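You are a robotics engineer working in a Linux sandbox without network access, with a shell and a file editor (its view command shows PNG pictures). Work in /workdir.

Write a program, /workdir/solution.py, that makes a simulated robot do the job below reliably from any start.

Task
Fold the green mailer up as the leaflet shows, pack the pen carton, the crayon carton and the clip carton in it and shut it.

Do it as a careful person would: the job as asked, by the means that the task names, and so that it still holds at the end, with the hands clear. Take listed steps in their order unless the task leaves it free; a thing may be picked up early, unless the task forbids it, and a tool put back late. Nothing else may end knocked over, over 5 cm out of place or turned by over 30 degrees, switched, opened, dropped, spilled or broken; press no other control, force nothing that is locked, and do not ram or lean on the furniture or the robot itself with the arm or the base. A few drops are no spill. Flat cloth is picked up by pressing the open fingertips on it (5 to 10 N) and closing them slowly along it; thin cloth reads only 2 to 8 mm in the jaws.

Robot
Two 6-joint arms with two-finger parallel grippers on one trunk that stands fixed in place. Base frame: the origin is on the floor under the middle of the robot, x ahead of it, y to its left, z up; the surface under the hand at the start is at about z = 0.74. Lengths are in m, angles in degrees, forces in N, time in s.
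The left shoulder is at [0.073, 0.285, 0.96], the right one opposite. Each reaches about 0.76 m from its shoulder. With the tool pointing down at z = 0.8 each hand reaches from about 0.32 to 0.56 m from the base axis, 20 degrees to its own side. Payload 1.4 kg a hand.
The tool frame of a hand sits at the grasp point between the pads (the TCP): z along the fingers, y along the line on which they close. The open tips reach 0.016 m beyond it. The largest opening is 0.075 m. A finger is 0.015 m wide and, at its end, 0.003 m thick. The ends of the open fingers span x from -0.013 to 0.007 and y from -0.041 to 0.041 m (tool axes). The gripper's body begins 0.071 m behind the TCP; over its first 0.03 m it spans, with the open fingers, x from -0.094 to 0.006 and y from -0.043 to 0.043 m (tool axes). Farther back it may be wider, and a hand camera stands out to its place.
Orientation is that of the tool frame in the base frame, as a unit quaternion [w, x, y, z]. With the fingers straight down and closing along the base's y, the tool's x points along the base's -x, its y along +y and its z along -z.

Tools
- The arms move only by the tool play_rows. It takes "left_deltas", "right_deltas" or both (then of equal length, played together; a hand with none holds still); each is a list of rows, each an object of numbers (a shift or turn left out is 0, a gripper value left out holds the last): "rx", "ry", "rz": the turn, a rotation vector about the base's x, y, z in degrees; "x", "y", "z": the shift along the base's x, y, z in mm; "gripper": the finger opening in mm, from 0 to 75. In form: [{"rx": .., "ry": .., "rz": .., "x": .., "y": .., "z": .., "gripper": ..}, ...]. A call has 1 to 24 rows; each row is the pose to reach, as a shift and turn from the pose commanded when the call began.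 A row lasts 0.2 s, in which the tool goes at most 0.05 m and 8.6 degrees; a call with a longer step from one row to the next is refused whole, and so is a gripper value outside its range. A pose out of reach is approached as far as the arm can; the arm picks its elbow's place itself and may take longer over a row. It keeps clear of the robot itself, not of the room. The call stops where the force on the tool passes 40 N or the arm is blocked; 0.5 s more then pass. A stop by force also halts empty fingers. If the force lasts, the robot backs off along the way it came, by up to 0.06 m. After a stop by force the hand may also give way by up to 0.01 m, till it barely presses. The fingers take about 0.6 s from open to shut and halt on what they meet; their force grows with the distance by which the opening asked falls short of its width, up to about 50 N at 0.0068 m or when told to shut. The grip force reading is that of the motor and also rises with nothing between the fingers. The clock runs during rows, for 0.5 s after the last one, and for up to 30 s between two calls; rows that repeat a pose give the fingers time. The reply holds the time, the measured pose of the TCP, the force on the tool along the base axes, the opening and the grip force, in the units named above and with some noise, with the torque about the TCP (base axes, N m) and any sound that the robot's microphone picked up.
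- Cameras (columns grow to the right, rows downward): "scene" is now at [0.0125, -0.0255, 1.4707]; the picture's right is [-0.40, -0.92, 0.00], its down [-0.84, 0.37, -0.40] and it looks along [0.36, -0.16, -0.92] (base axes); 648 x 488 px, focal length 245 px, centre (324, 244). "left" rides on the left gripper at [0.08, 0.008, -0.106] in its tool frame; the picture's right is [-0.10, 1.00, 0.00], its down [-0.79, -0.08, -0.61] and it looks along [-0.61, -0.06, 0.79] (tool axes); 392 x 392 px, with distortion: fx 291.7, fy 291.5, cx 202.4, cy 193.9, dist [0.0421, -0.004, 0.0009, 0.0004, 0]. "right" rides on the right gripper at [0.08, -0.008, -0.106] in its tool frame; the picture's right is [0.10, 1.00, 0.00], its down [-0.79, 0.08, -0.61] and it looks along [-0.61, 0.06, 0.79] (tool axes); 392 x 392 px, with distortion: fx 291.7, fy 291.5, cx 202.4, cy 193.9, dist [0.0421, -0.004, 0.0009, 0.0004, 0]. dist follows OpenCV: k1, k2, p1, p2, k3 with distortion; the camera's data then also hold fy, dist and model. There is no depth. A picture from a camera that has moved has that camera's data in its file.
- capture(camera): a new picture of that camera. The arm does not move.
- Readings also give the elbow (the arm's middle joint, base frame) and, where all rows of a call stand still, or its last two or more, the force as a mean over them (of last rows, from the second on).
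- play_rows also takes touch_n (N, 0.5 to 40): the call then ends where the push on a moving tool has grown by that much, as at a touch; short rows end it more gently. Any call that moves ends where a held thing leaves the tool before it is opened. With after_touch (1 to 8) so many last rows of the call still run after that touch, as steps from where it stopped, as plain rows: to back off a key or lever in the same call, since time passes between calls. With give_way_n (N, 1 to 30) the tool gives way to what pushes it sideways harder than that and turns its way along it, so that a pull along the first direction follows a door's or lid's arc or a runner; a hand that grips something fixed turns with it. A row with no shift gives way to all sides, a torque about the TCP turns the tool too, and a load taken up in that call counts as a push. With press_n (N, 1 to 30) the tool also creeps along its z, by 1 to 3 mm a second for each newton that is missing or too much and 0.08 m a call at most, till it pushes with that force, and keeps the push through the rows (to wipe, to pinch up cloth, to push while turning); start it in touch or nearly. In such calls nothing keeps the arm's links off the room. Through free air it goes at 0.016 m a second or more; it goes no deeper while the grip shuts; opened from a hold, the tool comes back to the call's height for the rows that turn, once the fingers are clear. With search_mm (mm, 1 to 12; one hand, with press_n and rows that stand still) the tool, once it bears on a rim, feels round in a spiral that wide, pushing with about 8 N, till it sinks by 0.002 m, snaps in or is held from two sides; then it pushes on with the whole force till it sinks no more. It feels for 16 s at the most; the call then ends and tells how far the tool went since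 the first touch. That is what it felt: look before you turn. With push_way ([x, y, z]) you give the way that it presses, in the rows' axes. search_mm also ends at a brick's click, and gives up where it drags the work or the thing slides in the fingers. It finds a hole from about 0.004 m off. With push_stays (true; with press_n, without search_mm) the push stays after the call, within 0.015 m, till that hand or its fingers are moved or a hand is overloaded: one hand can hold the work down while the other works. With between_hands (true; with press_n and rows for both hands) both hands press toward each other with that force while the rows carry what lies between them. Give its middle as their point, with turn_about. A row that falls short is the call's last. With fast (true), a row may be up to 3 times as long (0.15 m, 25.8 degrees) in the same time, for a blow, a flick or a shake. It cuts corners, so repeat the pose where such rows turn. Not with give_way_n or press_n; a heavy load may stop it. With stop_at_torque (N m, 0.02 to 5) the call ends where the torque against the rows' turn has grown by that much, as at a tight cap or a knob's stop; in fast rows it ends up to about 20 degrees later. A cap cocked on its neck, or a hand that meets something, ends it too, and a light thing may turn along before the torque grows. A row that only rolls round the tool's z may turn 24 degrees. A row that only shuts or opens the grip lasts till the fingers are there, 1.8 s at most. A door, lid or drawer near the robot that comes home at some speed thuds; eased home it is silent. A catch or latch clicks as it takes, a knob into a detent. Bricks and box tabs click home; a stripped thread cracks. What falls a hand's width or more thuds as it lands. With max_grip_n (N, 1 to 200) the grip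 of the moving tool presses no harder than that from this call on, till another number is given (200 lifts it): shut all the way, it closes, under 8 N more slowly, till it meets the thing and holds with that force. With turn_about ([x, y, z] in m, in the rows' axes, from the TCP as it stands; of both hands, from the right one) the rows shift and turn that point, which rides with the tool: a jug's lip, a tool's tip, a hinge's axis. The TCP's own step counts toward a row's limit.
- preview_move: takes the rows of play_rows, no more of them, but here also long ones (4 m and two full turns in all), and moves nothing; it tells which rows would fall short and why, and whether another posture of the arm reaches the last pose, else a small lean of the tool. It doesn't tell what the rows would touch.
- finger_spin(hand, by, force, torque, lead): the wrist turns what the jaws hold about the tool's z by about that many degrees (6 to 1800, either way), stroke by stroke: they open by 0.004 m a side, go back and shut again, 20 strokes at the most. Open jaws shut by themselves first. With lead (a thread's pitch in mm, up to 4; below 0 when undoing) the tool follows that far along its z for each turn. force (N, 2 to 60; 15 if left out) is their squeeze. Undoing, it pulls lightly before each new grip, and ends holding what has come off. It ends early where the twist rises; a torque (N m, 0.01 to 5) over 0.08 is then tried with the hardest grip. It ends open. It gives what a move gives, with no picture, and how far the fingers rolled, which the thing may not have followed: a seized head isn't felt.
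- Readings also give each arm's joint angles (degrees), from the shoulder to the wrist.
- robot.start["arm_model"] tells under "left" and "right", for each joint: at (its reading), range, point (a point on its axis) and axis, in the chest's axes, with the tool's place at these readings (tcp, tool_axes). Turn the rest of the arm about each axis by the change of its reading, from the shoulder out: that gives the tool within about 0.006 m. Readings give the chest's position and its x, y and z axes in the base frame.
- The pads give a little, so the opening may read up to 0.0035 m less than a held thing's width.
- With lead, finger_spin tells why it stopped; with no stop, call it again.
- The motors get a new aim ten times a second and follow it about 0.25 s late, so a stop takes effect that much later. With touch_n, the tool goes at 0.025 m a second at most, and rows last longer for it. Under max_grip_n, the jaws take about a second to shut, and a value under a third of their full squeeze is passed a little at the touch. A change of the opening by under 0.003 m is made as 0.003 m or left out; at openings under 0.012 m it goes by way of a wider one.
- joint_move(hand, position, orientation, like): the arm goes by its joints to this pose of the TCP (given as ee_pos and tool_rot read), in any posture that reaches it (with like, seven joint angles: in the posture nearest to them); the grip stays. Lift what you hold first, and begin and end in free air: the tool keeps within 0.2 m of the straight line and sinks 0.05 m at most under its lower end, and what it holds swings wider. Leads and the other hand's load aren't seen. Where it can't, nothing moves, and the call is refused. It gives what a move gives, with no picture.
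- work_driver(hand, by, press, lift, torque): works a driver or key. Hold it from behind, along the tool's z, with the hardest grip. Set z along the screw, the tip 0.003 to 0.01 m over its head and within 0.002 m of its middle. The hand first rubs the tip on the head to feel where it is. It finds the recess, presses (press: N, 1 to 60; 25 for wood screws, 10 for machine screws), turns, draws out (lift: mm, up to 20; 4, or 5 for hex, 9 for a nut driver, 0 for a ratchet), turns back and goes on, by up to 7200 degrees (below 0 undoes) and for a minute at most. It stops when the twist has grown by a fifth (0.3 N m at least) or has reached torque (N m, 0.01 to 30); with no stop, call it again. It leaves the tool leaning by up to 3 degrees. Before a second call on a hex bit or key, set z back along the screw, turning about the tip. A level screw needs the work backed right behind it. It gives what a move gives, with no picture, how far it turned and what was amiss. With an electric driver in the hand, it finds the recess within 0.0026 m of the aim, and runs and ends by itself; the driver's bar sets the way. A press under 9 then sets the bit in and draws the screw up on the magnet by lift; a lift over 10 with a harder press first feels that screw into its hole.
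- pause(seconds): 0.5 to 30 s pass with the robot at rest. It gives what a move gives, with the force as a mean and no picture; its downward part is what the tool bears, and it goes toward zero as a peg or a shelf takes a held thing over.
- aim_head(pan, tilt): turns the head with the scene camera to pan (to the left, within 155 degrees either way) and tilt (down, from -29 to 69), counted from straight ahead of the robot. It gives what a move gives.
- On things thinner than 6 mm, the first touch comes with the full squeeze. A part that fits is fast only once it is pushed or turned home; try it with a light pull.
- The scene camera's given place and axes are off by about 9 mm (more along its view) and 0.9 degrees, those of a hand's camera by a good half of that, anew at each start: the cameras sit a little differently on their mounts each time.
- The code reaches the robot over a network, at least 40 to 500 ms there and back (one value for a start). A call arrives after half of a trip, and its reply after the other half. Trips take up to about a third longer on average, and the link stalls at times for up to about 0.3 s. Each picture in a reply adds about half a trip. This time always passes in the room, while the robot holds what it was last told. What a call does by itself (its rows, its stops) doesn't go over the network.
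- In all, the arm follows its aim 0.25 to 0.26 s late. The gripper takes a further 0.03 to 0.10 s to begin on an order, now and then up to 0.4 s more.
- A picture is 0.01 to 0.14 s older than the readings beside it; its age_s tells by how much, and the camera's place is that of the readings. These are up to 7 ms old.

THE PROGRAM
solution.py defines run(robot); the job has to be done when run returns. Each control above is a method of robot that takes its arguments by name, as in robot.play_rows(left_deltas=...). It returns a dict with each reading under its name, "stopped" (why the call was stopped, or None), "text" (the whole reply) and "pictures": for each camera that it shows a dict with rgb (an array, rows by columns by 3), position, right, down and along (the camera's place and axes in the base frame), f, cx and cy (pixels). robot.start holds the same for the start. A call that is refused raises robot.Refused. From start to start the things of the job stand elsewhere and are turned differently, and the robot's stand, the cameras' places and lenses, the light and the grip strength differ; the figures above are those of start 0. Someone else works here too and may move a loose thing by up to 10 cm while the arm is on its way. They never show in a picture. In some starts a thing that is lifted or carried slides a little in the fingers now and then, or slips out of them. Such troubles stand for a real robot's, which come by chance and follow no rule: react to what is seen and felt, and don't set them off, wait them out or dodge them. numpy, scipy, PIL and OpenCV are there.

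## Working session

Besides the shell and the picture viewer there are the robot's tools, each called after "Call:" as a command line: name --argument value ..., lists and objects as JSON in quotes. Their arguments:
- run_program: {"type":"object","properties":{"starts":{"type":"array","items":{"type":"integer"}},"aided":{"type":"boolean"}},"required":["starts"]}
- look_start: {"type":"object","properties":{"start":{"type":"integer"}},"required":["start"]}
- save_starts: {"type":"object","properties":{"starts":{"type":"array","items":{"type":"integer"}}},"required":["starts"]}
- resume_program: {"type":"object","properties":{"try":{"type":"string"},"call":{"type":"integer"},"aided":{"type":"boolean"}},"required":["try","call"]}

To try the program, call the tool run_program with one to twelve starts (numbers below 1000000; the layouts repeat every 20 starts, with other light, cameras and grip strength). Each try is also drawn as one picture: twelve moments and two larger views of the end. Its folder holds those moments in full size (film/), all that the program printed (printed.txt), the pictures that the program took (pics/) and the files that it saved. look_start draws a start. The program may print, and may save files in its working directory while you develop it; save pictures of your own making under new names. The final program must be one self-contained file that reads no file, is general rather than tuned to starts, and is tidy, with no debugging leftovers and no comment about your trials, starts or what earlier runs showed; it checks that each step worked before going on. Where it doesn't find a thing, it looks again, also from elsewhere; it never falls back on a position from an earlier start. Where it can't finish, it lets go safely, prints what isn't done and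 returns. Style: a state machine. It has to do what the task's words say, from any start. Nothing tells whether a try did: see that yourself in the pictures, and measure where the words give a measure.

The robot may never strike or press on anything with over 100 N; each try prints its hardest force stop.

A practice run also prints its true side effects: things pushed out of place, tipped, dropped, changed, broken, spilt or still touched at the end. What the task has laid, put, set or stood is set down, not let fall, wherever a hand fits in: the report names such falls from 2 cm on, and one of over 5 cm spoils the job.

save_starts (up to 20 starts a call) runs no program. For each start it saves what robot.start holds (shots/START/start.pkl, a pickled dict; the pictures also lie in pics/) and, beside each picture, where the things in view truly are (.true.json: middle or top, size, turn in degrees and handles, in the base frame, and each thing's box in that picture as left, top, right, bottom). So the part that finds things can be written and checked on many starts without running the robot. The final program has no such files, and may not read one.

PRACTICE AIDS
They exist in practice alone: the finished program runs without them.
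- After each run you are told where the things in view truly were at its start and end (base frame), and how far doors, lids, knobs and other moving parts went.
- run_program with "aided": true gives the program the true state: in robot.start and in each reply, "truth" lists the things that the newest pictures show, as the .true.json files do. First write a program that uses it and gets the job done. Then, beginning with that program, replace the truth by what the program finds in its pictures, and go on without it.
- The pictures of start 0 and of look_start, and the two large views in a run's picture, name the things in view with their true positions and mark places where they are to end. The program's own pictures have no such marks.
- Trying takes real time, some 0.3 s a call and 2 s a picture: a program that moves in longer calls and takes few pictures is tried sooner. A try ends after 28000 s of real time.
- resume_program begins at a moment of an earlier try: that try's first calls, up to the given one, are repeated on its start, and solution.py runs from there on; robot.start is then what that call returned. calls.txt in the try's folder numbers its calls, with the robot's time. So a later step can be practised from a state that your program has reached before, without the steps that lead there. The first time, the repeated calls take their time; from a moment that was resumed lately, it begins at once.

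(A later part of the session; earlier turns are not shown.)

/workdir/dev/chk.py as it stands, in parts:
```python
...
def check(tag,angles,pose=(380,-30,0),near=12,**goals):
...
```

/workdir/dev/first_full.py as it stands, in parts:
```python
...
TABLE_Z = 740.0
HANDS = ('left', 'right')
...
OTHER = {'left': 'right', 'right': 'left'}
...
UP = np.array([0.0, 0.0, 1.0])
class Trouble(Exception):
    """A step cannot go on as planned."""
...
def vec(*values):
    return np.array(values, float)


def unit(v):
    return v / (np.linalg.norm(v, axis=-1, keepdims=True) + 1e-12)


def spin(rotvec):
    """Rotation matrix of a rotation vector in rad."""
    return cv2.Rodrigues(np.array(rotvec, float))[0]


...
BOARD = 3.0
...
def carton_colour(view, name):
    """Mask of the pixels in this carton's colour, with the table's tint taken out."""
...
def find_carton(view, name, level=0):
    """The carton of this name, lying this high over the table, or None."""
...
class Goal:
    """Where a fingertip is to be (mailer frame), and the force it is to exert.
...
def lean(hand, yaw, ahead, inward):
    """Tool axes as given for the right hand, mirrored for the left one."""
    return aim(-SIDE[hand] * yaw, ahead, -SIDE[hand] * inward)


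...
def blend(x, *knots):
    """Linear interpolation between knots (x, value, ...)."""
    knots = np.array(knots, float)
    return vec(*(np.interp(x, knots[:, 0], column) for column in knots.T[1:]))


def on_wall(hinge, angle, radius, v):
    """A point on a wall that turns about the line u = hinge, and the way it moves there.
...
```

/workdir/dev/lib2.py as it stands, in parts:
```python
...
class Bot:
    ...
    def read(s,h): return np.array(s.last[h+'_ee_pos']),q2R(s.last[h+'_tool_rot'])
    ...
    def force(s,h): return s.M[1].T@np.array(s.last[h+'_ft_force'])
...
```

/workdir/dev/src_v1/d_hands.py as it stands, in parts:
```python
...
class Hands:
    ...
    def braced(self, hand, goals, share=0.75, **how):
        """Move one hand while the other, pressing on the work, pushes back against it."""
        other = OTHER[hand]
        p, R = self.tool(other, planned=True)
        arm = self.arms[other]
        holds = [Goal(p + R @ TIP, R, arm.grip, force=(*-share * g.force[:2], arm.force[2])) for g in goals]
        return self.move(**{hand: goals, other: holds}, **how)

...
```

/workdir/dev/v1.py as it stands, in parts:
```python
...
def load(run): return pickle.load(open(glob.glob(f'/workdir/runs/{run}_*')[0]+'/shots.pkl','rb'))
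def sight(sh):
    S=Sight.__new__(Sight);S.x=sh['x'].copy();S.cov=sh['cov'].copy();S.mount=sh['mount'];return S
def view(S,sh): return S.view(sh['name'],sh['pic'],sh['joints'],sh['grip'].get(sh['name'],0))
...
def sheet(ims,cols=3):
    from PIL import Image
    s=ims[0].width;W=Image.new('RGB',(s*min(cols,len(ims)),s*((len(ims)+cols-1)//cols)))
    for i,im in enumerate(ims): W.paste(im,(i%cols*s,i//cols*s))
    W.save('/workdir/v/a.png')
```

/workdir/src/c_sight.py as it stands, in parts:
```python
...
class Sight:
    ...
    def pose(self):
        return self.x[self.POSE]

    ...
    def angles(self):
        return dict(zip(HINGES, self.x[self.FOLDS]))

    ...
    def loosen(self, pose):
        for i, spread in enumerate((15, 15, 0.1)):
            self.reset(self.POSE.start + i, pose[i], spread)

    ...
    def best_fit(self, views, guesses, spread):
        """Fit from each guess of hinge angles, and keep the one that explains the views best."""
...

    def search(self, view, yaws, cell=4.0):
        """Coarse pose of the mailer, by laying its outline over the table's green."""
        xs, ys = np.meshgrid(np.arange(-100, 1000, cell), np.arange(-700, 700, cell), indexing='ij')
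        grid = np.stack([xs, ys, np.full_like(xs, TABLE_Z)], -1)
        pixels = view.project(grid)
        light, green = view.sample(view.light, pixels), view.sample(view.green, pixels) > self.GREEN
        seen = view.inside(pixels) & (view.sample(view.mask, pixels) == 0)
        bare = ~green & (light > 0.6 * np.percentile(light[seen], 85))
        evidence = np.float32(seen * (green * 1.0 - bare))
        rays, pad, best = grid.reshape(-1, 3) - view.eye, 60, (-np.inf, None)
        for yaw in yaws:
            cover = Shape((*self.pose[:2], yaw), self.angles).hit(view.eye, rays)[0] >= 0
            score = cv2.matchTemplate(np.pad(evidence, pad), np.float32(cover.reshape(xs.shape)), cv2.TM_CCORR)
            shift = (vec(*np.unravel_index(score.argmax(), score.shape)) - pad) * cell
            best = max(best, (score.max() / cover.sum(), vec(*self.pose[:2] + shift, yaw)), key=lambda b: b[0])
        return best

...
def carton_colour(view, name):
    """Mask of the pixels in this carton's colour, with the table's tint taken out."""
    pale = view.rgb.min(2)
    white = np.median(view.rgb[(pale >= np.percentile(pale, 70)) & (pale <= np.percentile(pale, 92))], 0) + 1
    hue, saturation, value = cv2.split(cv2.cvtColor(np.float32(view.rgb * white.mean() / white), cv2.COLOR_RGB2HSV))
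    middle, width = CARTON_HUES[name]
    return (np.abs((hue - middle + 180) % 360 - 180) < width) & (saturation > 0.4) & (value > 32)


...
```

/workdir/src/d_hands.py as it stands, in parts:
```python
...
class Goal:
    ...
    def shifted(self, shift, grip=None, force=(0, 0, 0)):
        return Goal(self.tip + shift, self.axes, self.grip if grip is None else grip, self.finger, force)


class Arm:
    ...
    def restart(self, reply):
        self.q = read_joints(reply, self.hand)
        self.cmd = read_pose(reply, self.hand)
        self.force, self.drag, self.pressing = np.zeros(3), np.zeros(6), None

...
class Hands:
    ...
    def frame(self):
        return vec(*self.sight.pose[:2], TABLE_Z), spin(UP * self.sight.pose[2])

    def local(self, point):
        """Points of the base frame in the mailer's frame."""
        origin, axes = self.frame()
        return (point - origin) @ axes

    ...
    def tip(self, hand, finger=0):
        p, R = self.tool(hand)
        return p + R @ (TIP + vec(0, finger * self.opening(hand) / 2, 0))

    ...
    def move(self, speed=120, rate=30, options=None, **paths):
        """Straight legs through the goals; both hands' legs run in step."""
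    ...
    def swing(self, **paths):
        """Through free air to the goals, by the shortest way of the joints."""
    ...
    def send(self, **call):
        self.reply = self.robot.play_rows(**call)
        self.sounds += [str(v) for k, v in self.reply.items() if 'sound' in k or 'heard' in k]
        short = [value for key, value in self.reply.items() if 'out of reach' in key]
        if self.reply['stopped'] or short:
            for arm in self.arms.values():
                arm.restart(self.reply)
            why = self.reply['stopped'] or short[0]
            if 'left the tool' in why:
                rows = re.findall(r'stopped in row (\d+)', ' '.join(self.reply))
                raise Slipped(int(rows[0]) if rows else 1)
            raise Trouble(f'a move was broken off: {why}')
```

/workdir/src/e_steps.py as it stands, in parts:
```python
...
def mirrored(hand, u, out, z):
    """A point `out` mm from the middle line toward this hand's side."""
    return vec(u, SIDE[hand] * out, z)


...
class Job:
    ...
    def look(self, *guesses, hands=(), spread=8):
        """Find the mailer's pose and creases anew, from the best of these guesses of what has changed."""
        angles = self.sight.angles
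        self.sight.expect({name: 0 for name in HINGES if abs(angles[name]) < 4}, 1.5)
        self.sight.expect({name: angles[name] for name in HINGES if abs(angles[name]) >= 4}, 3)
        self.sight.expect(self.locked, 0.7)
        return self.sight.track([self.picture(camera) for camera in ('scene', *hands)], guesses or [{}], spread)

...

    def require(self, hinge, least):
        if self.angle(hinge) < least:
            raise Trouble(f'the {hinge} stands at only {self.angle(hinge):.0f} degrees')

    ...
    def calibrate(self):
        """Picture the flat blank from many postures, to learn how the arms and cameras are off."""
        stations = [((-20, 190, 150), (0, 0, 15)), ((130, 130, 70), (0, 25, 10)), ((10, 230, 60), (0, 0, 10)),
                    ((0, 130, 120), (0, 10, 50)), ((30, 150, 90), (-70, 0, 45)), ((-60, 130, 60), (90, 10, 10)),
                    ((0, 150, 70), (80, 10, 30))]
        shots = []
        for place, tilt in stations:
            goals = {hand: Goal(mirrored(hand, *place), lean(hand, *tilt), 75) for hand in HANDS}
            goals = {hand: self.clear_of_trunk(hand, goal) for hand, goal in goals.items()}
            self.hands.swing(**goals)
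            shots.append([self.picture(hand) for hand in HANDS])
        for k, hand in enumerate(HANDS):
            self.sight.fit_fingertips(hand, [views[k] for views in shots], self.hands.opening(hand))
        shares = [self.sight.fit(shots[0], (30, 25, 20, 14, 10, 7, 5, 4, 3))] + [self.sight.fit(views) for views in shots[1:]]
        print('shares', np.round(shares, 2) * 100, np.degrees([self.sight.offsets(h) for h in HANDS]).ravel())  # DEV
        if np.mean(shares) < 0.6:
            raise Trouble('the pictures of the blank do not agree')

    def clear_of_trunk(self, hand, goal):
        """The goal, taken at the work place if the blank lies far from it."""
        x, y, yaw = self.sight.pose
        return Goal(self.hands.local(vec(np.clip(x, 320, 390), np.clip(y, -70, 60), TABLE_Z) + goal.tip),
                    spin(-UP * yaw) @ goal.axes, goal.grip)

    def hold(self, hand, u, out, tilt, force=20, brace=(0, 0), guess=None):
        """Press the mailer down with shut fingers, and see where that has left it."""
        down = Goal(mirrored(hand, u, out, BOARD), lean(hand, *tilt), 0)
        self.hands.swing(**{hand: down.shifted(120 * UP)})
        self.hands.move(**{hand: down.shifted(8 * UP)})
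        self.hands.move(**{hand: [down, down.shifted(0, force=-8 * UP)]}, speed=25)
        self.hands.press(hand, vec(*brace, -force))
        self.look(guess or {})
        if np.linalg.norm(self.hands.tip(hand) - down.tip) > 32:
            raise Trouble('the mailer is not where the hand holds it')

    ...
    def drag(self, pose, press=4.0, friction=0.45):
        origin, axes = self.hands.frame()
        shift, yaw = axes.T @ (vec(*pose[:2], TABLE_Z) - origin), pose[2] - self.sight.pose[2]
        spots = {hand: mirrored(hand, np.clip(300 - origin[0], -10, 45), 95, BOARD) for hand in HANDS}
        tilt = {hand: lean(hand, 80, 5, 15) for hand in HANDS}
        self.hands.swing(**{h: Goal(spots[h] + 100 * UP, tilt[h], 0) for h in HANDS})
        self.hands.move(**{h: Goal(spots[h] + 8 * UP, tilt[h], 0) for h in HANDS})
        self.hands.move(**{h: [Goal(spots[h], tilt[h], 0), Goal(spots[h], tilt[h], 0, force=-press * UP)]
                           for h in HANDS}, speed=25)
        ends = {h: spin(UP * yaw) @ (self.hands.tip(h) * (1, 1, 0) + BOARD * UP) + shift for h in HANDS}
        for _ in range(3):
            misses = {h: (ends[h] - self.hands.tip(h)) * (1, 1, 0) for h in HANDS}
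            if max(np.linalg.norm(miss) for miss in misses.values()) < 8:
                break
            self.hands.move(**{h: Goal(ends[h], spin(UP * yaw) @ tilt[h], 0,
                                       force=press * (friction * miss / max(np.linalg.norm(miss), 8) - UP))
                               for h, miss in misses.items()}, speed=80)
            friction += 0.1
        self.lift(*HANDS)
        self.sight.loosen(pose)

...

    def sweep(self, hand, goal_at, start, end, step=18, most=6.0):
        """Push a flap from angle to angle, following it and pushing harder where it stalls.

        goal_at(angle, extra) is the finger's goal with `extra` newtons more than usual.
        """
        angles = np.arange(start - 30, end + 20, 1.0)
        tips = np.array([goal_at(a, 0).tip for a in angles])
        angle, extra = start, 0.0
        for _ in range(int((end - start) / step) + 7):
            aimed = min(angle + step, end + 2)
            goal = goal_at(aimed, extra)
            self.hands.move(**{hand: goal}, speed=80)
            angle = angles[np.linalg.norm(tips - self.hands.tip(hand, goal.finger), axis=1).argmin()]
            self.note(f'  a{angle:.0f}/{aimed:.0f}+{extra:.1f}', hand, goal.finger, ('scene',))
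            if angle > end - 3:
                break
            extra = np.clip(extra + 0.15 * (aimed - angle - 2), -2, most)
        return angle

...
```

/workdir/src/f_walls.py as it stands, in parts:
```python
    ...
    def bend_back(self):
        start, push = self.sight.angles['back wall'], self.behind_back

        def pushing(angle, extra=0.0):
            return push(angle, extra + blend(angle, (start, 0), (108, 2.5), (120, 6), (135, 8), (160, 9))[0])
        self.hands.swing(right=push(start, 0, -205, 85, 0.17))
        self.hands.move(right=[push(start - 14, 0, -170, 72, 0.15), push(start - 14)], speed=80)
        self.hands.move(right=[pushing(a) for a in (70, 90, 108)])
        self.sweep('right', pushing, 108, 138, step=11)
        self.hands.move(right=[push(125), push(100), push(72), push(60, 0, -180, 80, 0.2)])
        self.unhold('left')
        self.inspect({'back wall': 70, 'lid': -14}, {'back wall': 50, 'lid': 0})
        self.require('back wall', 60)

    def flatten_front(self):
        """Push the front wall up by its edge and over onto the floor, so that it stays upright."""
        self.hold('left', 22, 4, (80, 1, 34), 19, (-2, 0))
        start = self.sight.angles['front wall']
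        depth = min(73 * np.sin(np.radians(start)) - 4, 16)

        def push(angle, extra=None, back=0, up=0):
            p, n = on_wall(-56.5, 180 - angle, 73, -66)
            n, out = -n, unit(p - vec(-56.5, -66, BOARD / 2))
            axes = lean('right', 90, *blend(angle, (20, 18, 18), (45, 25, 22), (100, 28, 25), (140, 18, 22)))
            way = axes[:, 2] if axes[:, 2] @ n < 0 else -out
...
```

View /workdir/v/a.png

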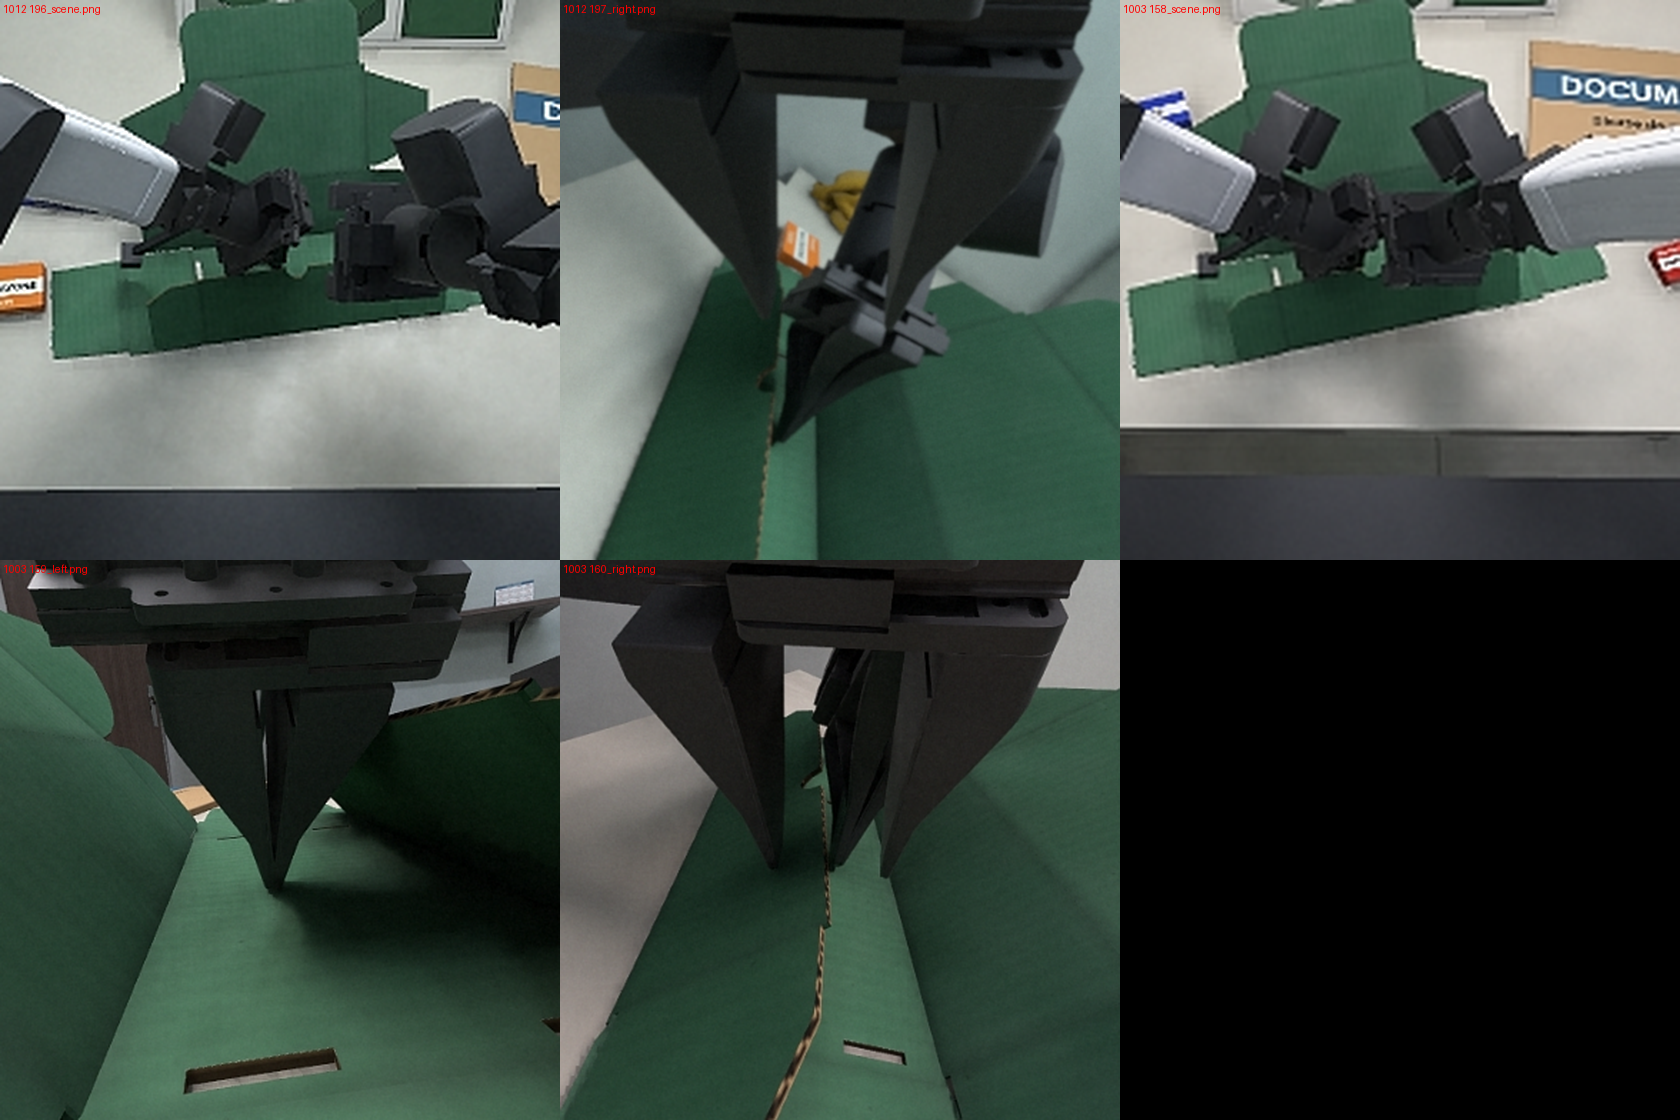

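```bash
cd /workdir; cat dev/base.py; cat > dev/k18.py <<'E'
exec(open('/workdir/dev/chk.py').read())
def push(angle,v=-66,inw=0):
    p, n = on_wall(-56.5, 180 - angle, 73, v)
    n, out = -n, unit(p - vec(-56.5, v, BOARD / 2))
    axes = lean('right', 90, *(blend(angle, (20, 18, 18), (45, 25, 22), (100, 28, 25), (140, 18, 22))+(0,inw)))
    way = axes[:, 2] if axes[:, 2] @ n < 0 else -out
    normal = blend(angle, (20, 2.5), (70, 4), (100, 4.5), (135, 7), (150, 10))[0]
    return Goal(p - 1.5 * n + 16 * way, axes, 34, 1, normal*n)
for u,out,tilt in ((22,4,(80,1,34)),(32,4,(80,1,34)),(32,4,(80,-4,34)),(34,8,(80,-2,28)),(26,4,(0,0,28)),(26,10,(20,0,30)),(30,4,(50,0,34))):
    print(u,out,tilt)
    for a in (90,120,135,146,158):
        check(f'  {a}',{'front wall':a,'back wall':61,'lid':-10,'right lid wing':18},pose=(385,-35,4),near=14,left=Goal((u,out,3),lean('left',*tilt),0,0,(-2,0,-19)),right=push(a))
E
python3 dev/k18.py | sed 's/\[r[^]]*\]//'
```

```text
import glob,pickle
exec(''.join(open(f).read() for f in sorted(glob.glob('/workdir/src/*.py'))))
np.set_printoptions(precision=1,suppress=True,linewidth=170)
def ik(hand,tip,R,pose=(350,-30),q=None):
    q,m,_=inverse(hand,vec(*pose,740)+tip-R@TIP,R,np.radians([20,35,85,60,90,0]) if q is None else q)
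    P=forward(hand,q)[2]
    return q,f'q={np.degrees(q).round()} miss={m:.0f} J4at={P[3].round()} J5at={P[4].round()}'
def frame(z,x):
    z=unit(vec(*z));x=vec(*x);x=unit(x-z*(x@z));return np.c_[x,np.cross(z,x),z]
22 4 (80, 1, 34)
  90: [l]  gap 45/27 (corner-f1)
  120: [l body>fw:10 cam>lfe:8 f-1>fw:14]  gap 22/22 (corner-f2)
  135: [l cam>lfe:4 f-1>fw:4]  gap 11/11 (corner-f2)
  146: [l f-1>fw:0]  gap 10/10 (corner-f2)
  158: [l f+1>fw:9 f-1>fw:0 tip-1>fw:12]  gap 13/13 (corner-f2)
32 4 (80, 1, 34)
  90: [l]  gap 53/33 (corner-f1)
  120: [l body>fw:12]  gap 28/24 (corner-f2)
  135: [l cam>lfe:7 f-1>fw:13]  gap 14/14 (corner-f2)
  146: [l cam>lfe:12 f-1>fw:8]  gap 10/10 (corner-f2)
  158: [l f-1>fw:6]  gap 12/6 (corner-corner)
32 4 (80, -4, 34)
  90: [l body>bw:10 body>lid:11]  gap 60/31 (corner-tip)
  120: [l body>bw:10 body>lid:11]  gap 34/27 (corner-f2)
  135: [l body>bw:10 body>lid:11 cam>lfe:14]  gap 19/15 (corner-f2)
  146: [l body>bw:10 body>lid:11 f-1>fw:12]  gap 13/13 (corner-f2)
  158: [l body>bw:10 body>lid:11 f-1>fw:9]  gap 10/-3 (corner-corner)
34 8 (80, -2, 28)
  90: [l body>bw:14 body>lid:14]  gap 53/25 (corner-tip)
  120: [l body>bw:14 body>lid:14]  gap 30/18 (corner-f1)
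  135: [l body>bw:14 body>lid:14]  gap 12/9 (corner-f2)
  146: [l body>bw:14 body>lid:14 f-1>fw:13]  gap 5/5 (corner-f2)
  158: [l body>bw:14 body>lid:14 f-1>fw:11]  gap 4/4 (corner-f2)
26 4 (0, 0, 28)
  90: [l body>bw:0 body>lid:0 body>llw:0 f+1>bw:0 f+1>lid:0 f-1>bw:2 f-1>lid:2]  gap 86/53 (root-tip)
  120: [l body>bw:0 body>lid:0 body>llw:0 f+1>bw:0 f+1>lid:0 f-1>bw:2 f-1>lid:2]  gap 63/51 (root-tip)
  135: [l body>bw:0 body>lid:0 body>llw:0 f+1>bw:0 f+1>lid:0 f-1>bw:2 f-1>lid:2]  gap 46/46 (root-corner)
  146: [l body>bw:0 body>lid:0 body>llw:0 f+1>bw:0 f+1>lid:0 f-1>bw:2 f-1>lid:2]  gap 35/32 (root-corner)
  158: [l body>bw:0 body>lid:0 body>llw:0 f+1>bw:0 f+1>fw:7 f+1>lid:0 f-1>bw:2 f-1>fw:7 f-1>lid:2]  gap 24/12 (root-corner)
26 10 (20, 0, 30)
  90: [l body>bw:2 body>lid:0 body>llw:12 cam>fw:14 cam>lfe:6 f+1>bw:2 f+1>lid:2 f-1>bw:12 f-1>lid:12]  gap 80/49 (root-tip)
  120: [l body>bw:2 body>lid:0 body>llw:12 f+1>bw:2 f+1>lid:2 f-1>bw:12 f-1>lid:12]  gap 62/54 (root-tip)
  135: [l body>bw:2 body>lid:0 body>llw:12 f+1>bw:2 f+1>lid:2 f-1>bw:12 f-1>lid:12]  gap 48/48 (root-corner)
  146: [l body>bw:2 body>lid:0 body>llw:12 f+1>bw:2 f+1>lid:2 f-1>bw:12 f-1>fw:10 f-1>lid:12]  gap 40/40 (root-corner)
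  158: [l body>bw:2 body>lid:0 body>llw:12 f+1>bw:2 f+1>fw:8 f+1>lid:2 f-1>bw:12 f-1>fw:4 f-1>lid:12 tip-1>fw:13]  gap 33/24 (root-corner)
30 4 (50, 0, 34)
  90: [l body>bw:10 body>lid:0 cam>lfe:8]  gap 74/47 (corner-tip)
  120: [l body>bw:10 body>lid:0 cam>lfe:11]  gap 59/34 (corner-tip)
  135: [l body>bw:10 body>lid:0 cam>lfe:5]  gap 38/34 (corner-tip)
  146: [l body>bw:10 body>lid:0 f-1>fw:9]  gap 26/16 (corner-corner)
  158: [l body>bw:10 body>lid:0 f+1>fw:14 f-1>fw:6]  gap 15/6 (corner-corner)
```

```bash
cd /workdir; cat > dev/c5.py <<'E'
exec(open('/workdir/dev/v1.py').read())
from PIL import Image
sh=pickle.load(open('runs/095_start1012/shots.pkl','rb'));ims=[]
for s in sh:
    if 372<s['n']<425 and s['name']!='scene' or s['n'] in(421,422):
        S=sight(s);v=view(S,s);print(s['n'],s['name'])
        m=carton_colour(v,'clip');m2=carton_colour(v,'crayon')
        if s['n']>410:
            im=np.uint8(np.clip(v.rgb,0,255));im2=im.copy();im2[m]=(255,0,255);im2[m2]=(0,255,255)
            ims+=[Image.fromarray(i).resize((440,440)) for i in(im,im2)]
            print('   ',[(lv,(find_carton(v,'clip',lv) and 1),round(v.misfit,1)) for lv in (0,35)])
sheet(ims,4)
E
python3 dev/c5.py
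```

```text
373 left
380 left
389 left
396 left
403 right
412 right
    [(0, None, 3.5), (35, None, 3.5)]
419 right
    [(0, None, 3.5), (35, None, 3.5)]
422 scene
    [(0, None, 3.5), (35, None, 3.5)]
423 left
    [(0, 1, np.float64(1.4)), (35, 1, np.float64(0.9))]
424 right
    [(0, 1, np.float64(1.6)), (35, 1, np.float64(1.1))]
```

View /workdir/v/a.png

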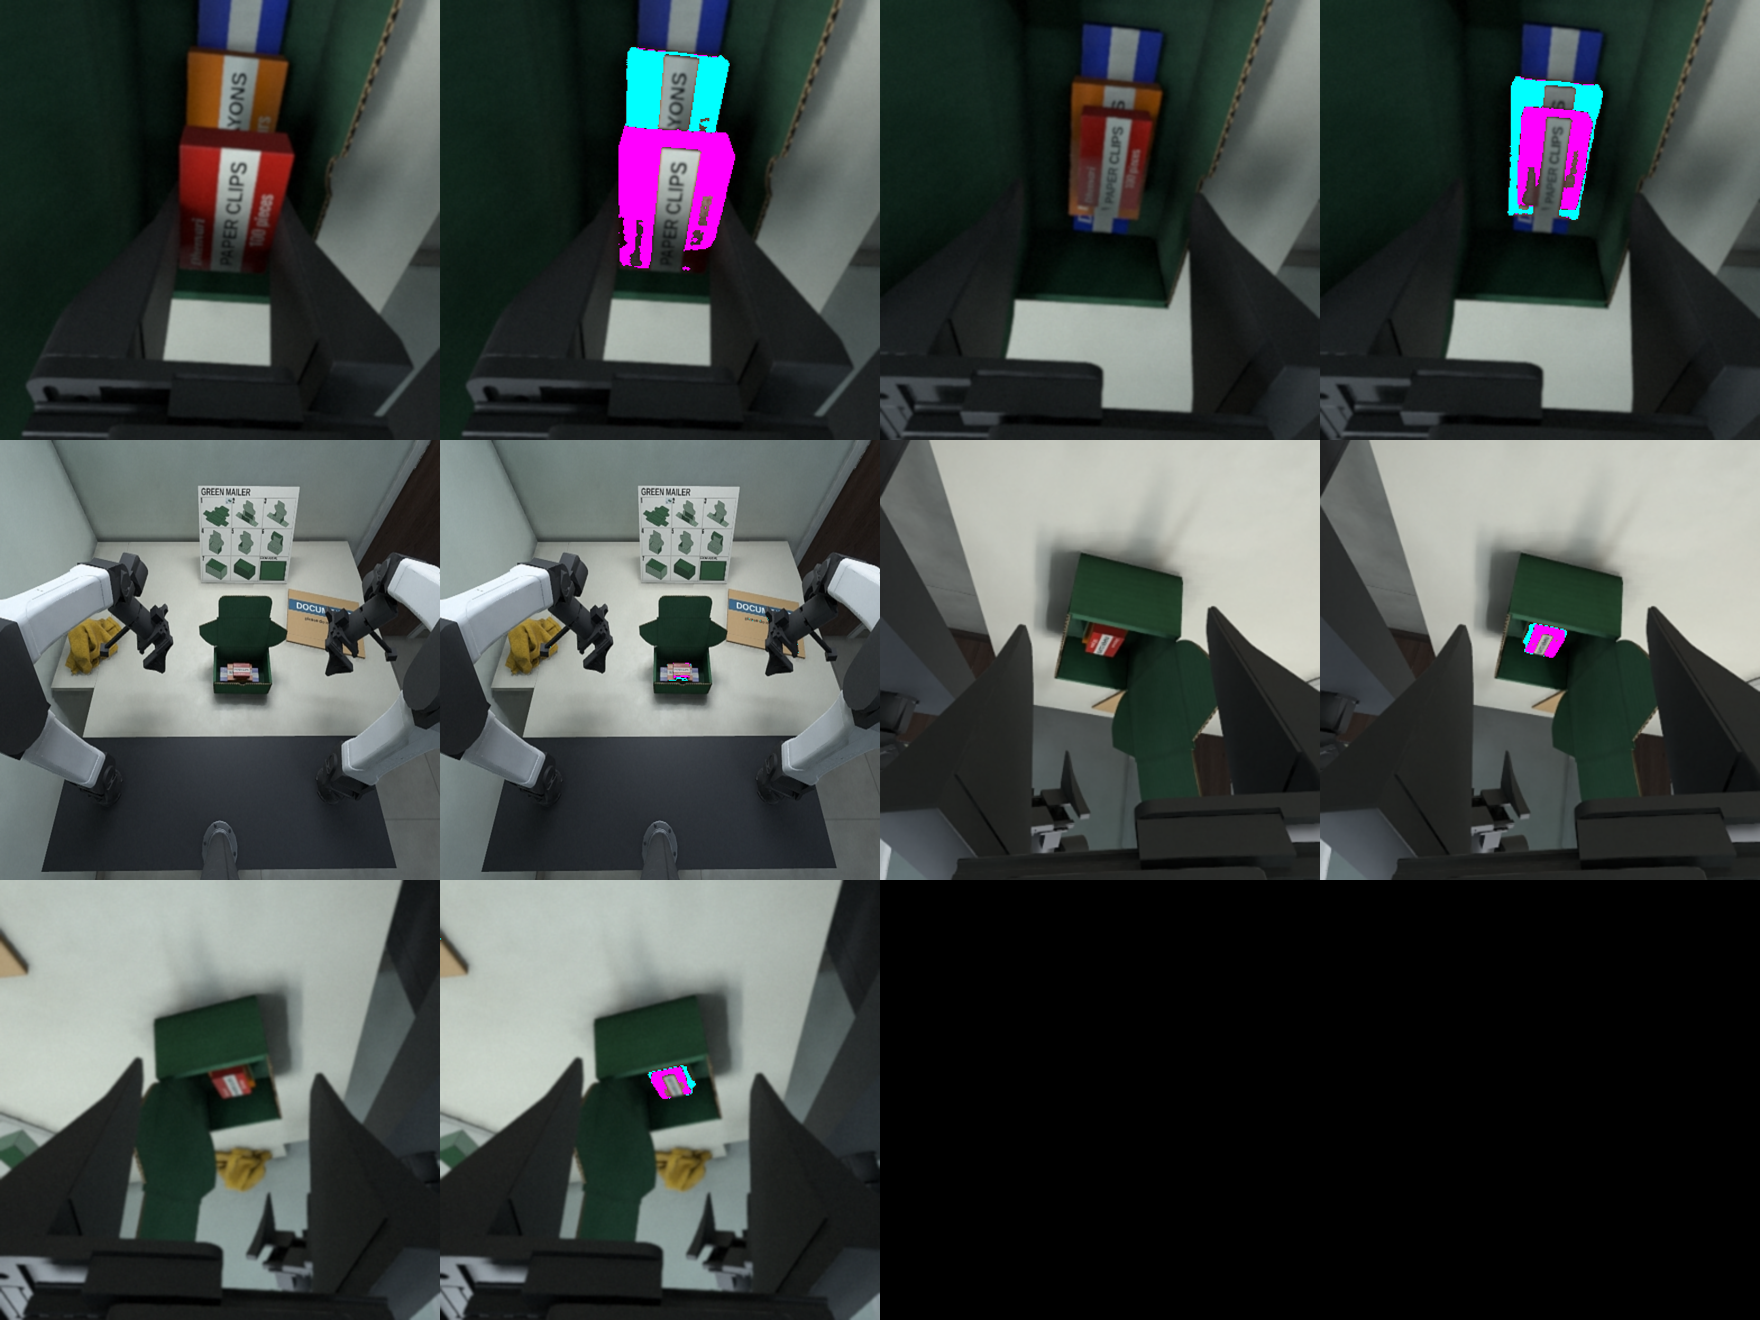

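```bash
cd /workdir; cp -r src dev/src_v6; cat > dev/ed.py <<'E'
def sub(f,a,b,n=1):
    f='/workdir/src/'+f if '/' not in f else '/workdir/'+f;s=open(f).read()
    assert s.count(a)>=1,(f,'missing',a[:70])
    assert n==0 or s.count(a)==n,(f,s.count(a),a[:70])
    open(f,'w').write(s.replace(a,b))
def fn(f,name,new):
    """replace a method (with its decorator) by new text"""
    import re
    f='/workdir/src/'+f;s=open(f).read()
    m=re.search(r'(    @staticmethod\n)?    def %s\(.*?(?=\n\n    (def |@|# --)|\n*\Z|\n\n\n)'%name,s,re.S);assert m,name
    open(f,'w').write(s[:m.start()]+new.strip('\n')+s[m.end():])
E
cat > /tmp/e.py <<'E'
exec(open('/workdir/dev/ed.py').read())
# sight
sub('c_sight.py','''    def search(self, view, yaws, cell=4.0):''','''    def scan(self, views, hinges):
        """Guess the angles of these hinges one after the other, without relying on their estimates."""
        self.loosen(self.pose.copy())
        x, cov, guess = self.x.copy(), self.cov.copy(), {}
        for hinge in hinges:
            self.best_fit(views, [{**guess, hinge: angle} for angle in range(-32 if 'ear' in hinge else -10, 105, 22)], 8)
            guess[hinge] = self.angles[hinge]
            self.x, self.cov = x.copy(), cov.copy()
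        return guess

    def search(self, view, yaws, cell=4.0):''')
sub('c_sight.py','''    return (np.abs((hue - middle + 180) % 360 - 180) < width) & (saturation > 0.4) & (value > 32)
''','''    mask = np.uint8((np.abs((hue - middle + 180) % 360 - 180) < width) & (saturation > 0.4) & (value > 32))
    return cv2.morphologyEx(mask, cv2.MORPH_OPEN, np.ones((3, 3))) if view.name in HANDS else mask
''')
sub('c_sight.py','\n\n\n\nCARTONS','\n\nCARTONS')
# hands
sub('d_hands.py','''        self.reply = self.robot.play_rows(**call)
        self.sounds += [str(v) for k, v in self.reply.items() if 'sound' in k or 'heard' in k]
        short = [value for key, value in self.reply.items() if 'out of reach' in key]
        if self.reply['stopped'] or short:
            for arm in self.arms.values():
                arm.restart(self.reply)
            why = self.reply['stopped'] or short[0]
''','''        try:
            self.reply = self.robot.play_rows(**call)
        except self.robot.Refused as refusal:
            why = str(refusal)
        else:
            self.sounds += [str(v) for k, v in self.reply.items() if 'sound' in k or 'heard' in k]
            why = self.reply['stopped'] or next((v for k, v in self.reply.items() if 'out of reach' in k), None)
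        if why:
            for arm in self.arms.values():
                arm.restart(self.reply)
''')
# steps
fn('e_steps.py','aside','''
    def aside(self, hand):
        return self.clear_of_trunk(Goal(mirrored(hand, -40, 260, 170), lean(hand, 70, 0, 30), 75))
''')
sub('e_steps.py','def clear_of_trunk(self, hand, goal)','def clear_of_trunk(self, goal)')
sub('e_steps.py','''            goals = {hand: Goal(mirrored(hand, *place), lean(hand, *tilt), 75) for hand in HANDS}
            goals = {hand: self.clear_of_trunk(hand, goal) for hand, goal in goals.items()}
            self.hands.swing(**goals)
''','''            self.hands.swing(**{hand: self.clear_of_trunk(Goal(mirrored(hand, *place), lean(hand, *tilt), 75))
                                for hand in HANDS})
''')
sub('e_steps.py','''    def require(self, hinge, least):''','''    def approach(self, **goals):
        """Swing to these goals, and again if the mailer has been moved meanwhile."""
        for _ in range(3):
            before = self.sight.pose.copy()
            self.hands.swing(**goals)
            self.look()
            if (np.abs(self.sight.pose - before) < (12, 12, 0.1)).all():
                return
        raise Trouble('the mailer does not lie still')

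    def require(self, hinge, least):''')
sub('e_steps.py','''        self.hands.swing(**{hand: down.shifted(120 * UP)})
        self.hands.move(**{hand: down.shifted(8 * UP)})''','''        if guess is None:
            self.approach(**{hand: down.shifted(120 * UP)})
        else:
            self.hands.swing(**{hand: down.shifted(120 * UP)})
        self.hands.move(**{hand: down.shifted(8 * UP)})''')
sub('e_steps.py','''        self.look(guess or {})
''','''        self.look(guess or {})
        print('    held at', self.hands.tip(hand) - down.tip)  # DEV
''')
sub('e_steps.py','''        origin, axes = self.hands.frame()
        shift, yaw = axes.T @ (vec(*pose[:2], TABLE_Z) - origin), pose[2] - self.sight.pose[2]
        spots = {hand: mirrored(hand, np.clip(300 - origin[0], -10, 45), 95, BOARD) for hand in HANDS}
        tilt = {hand: lean(hand, 80, 5, 15) for hand in HANDS}
        self.hands.swing(**{h: Goal(spots[h] + 100 * UP, tilt[h], 0) for h in HANDS})
''','''        """Slide the blank toward this pose with both hands' fingertips on its floor."""
        spots = {hand: mirrored(hand, np.clip(300 - self.sight.pose[0], -10, 45), 95, BOARD) for hand in HANDS}
        tilt = {hand: lean(hand, 80, 5, 15) for hand in HANDS}
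        self.approach(**{h: Goal(spots[h] + 100 * UP, tilt[h], 0) for h in HANDS})
        shift, yaw = self.hands.local(vec(*pose[:2], TABLE_Z)), pose[2] - self.sight.pose[2]
''')
sub('e_steps.py','''    def sweep(self, hand''','''    def braced(self, hand, goals, grasp, speed):
        """Push a flap through these goals while the other hand, in this grasp, keeps the mailer from yielding."""
        moments = [np.cross(goal.tip - grasp.tip, goal.force * (1, 0, 0))[2] * (goal.force[0] < 0 or abs(goal.tip[1]) > 100)
                   for goal in goals]
        counters = [Goal(grasp.tip, spin(-UP * moment / 12000) @ grasp.axes, 0, grasp.finger, grasp.force - goal.force)
                    for goal, moment in zip(goals, moments)]
        self.hands.move(**{hand: goals, OTHER[hand]: counters}, speed=speed)

    def sweep(self, hand''')
# walls
sub('f_walls.py',"self.hold('left', 22, 4, (80, 1, 34), 19, (-2, 0))","self.hold('left', 33, 6, (80, -2, 32), 18, (-3, 0))")
sub('f_walls.py',"self.require('back wall', 60)","self.require('back wall', 50)")
E
python3 /tmp/e.py && echo ok
```

```text
ok
```

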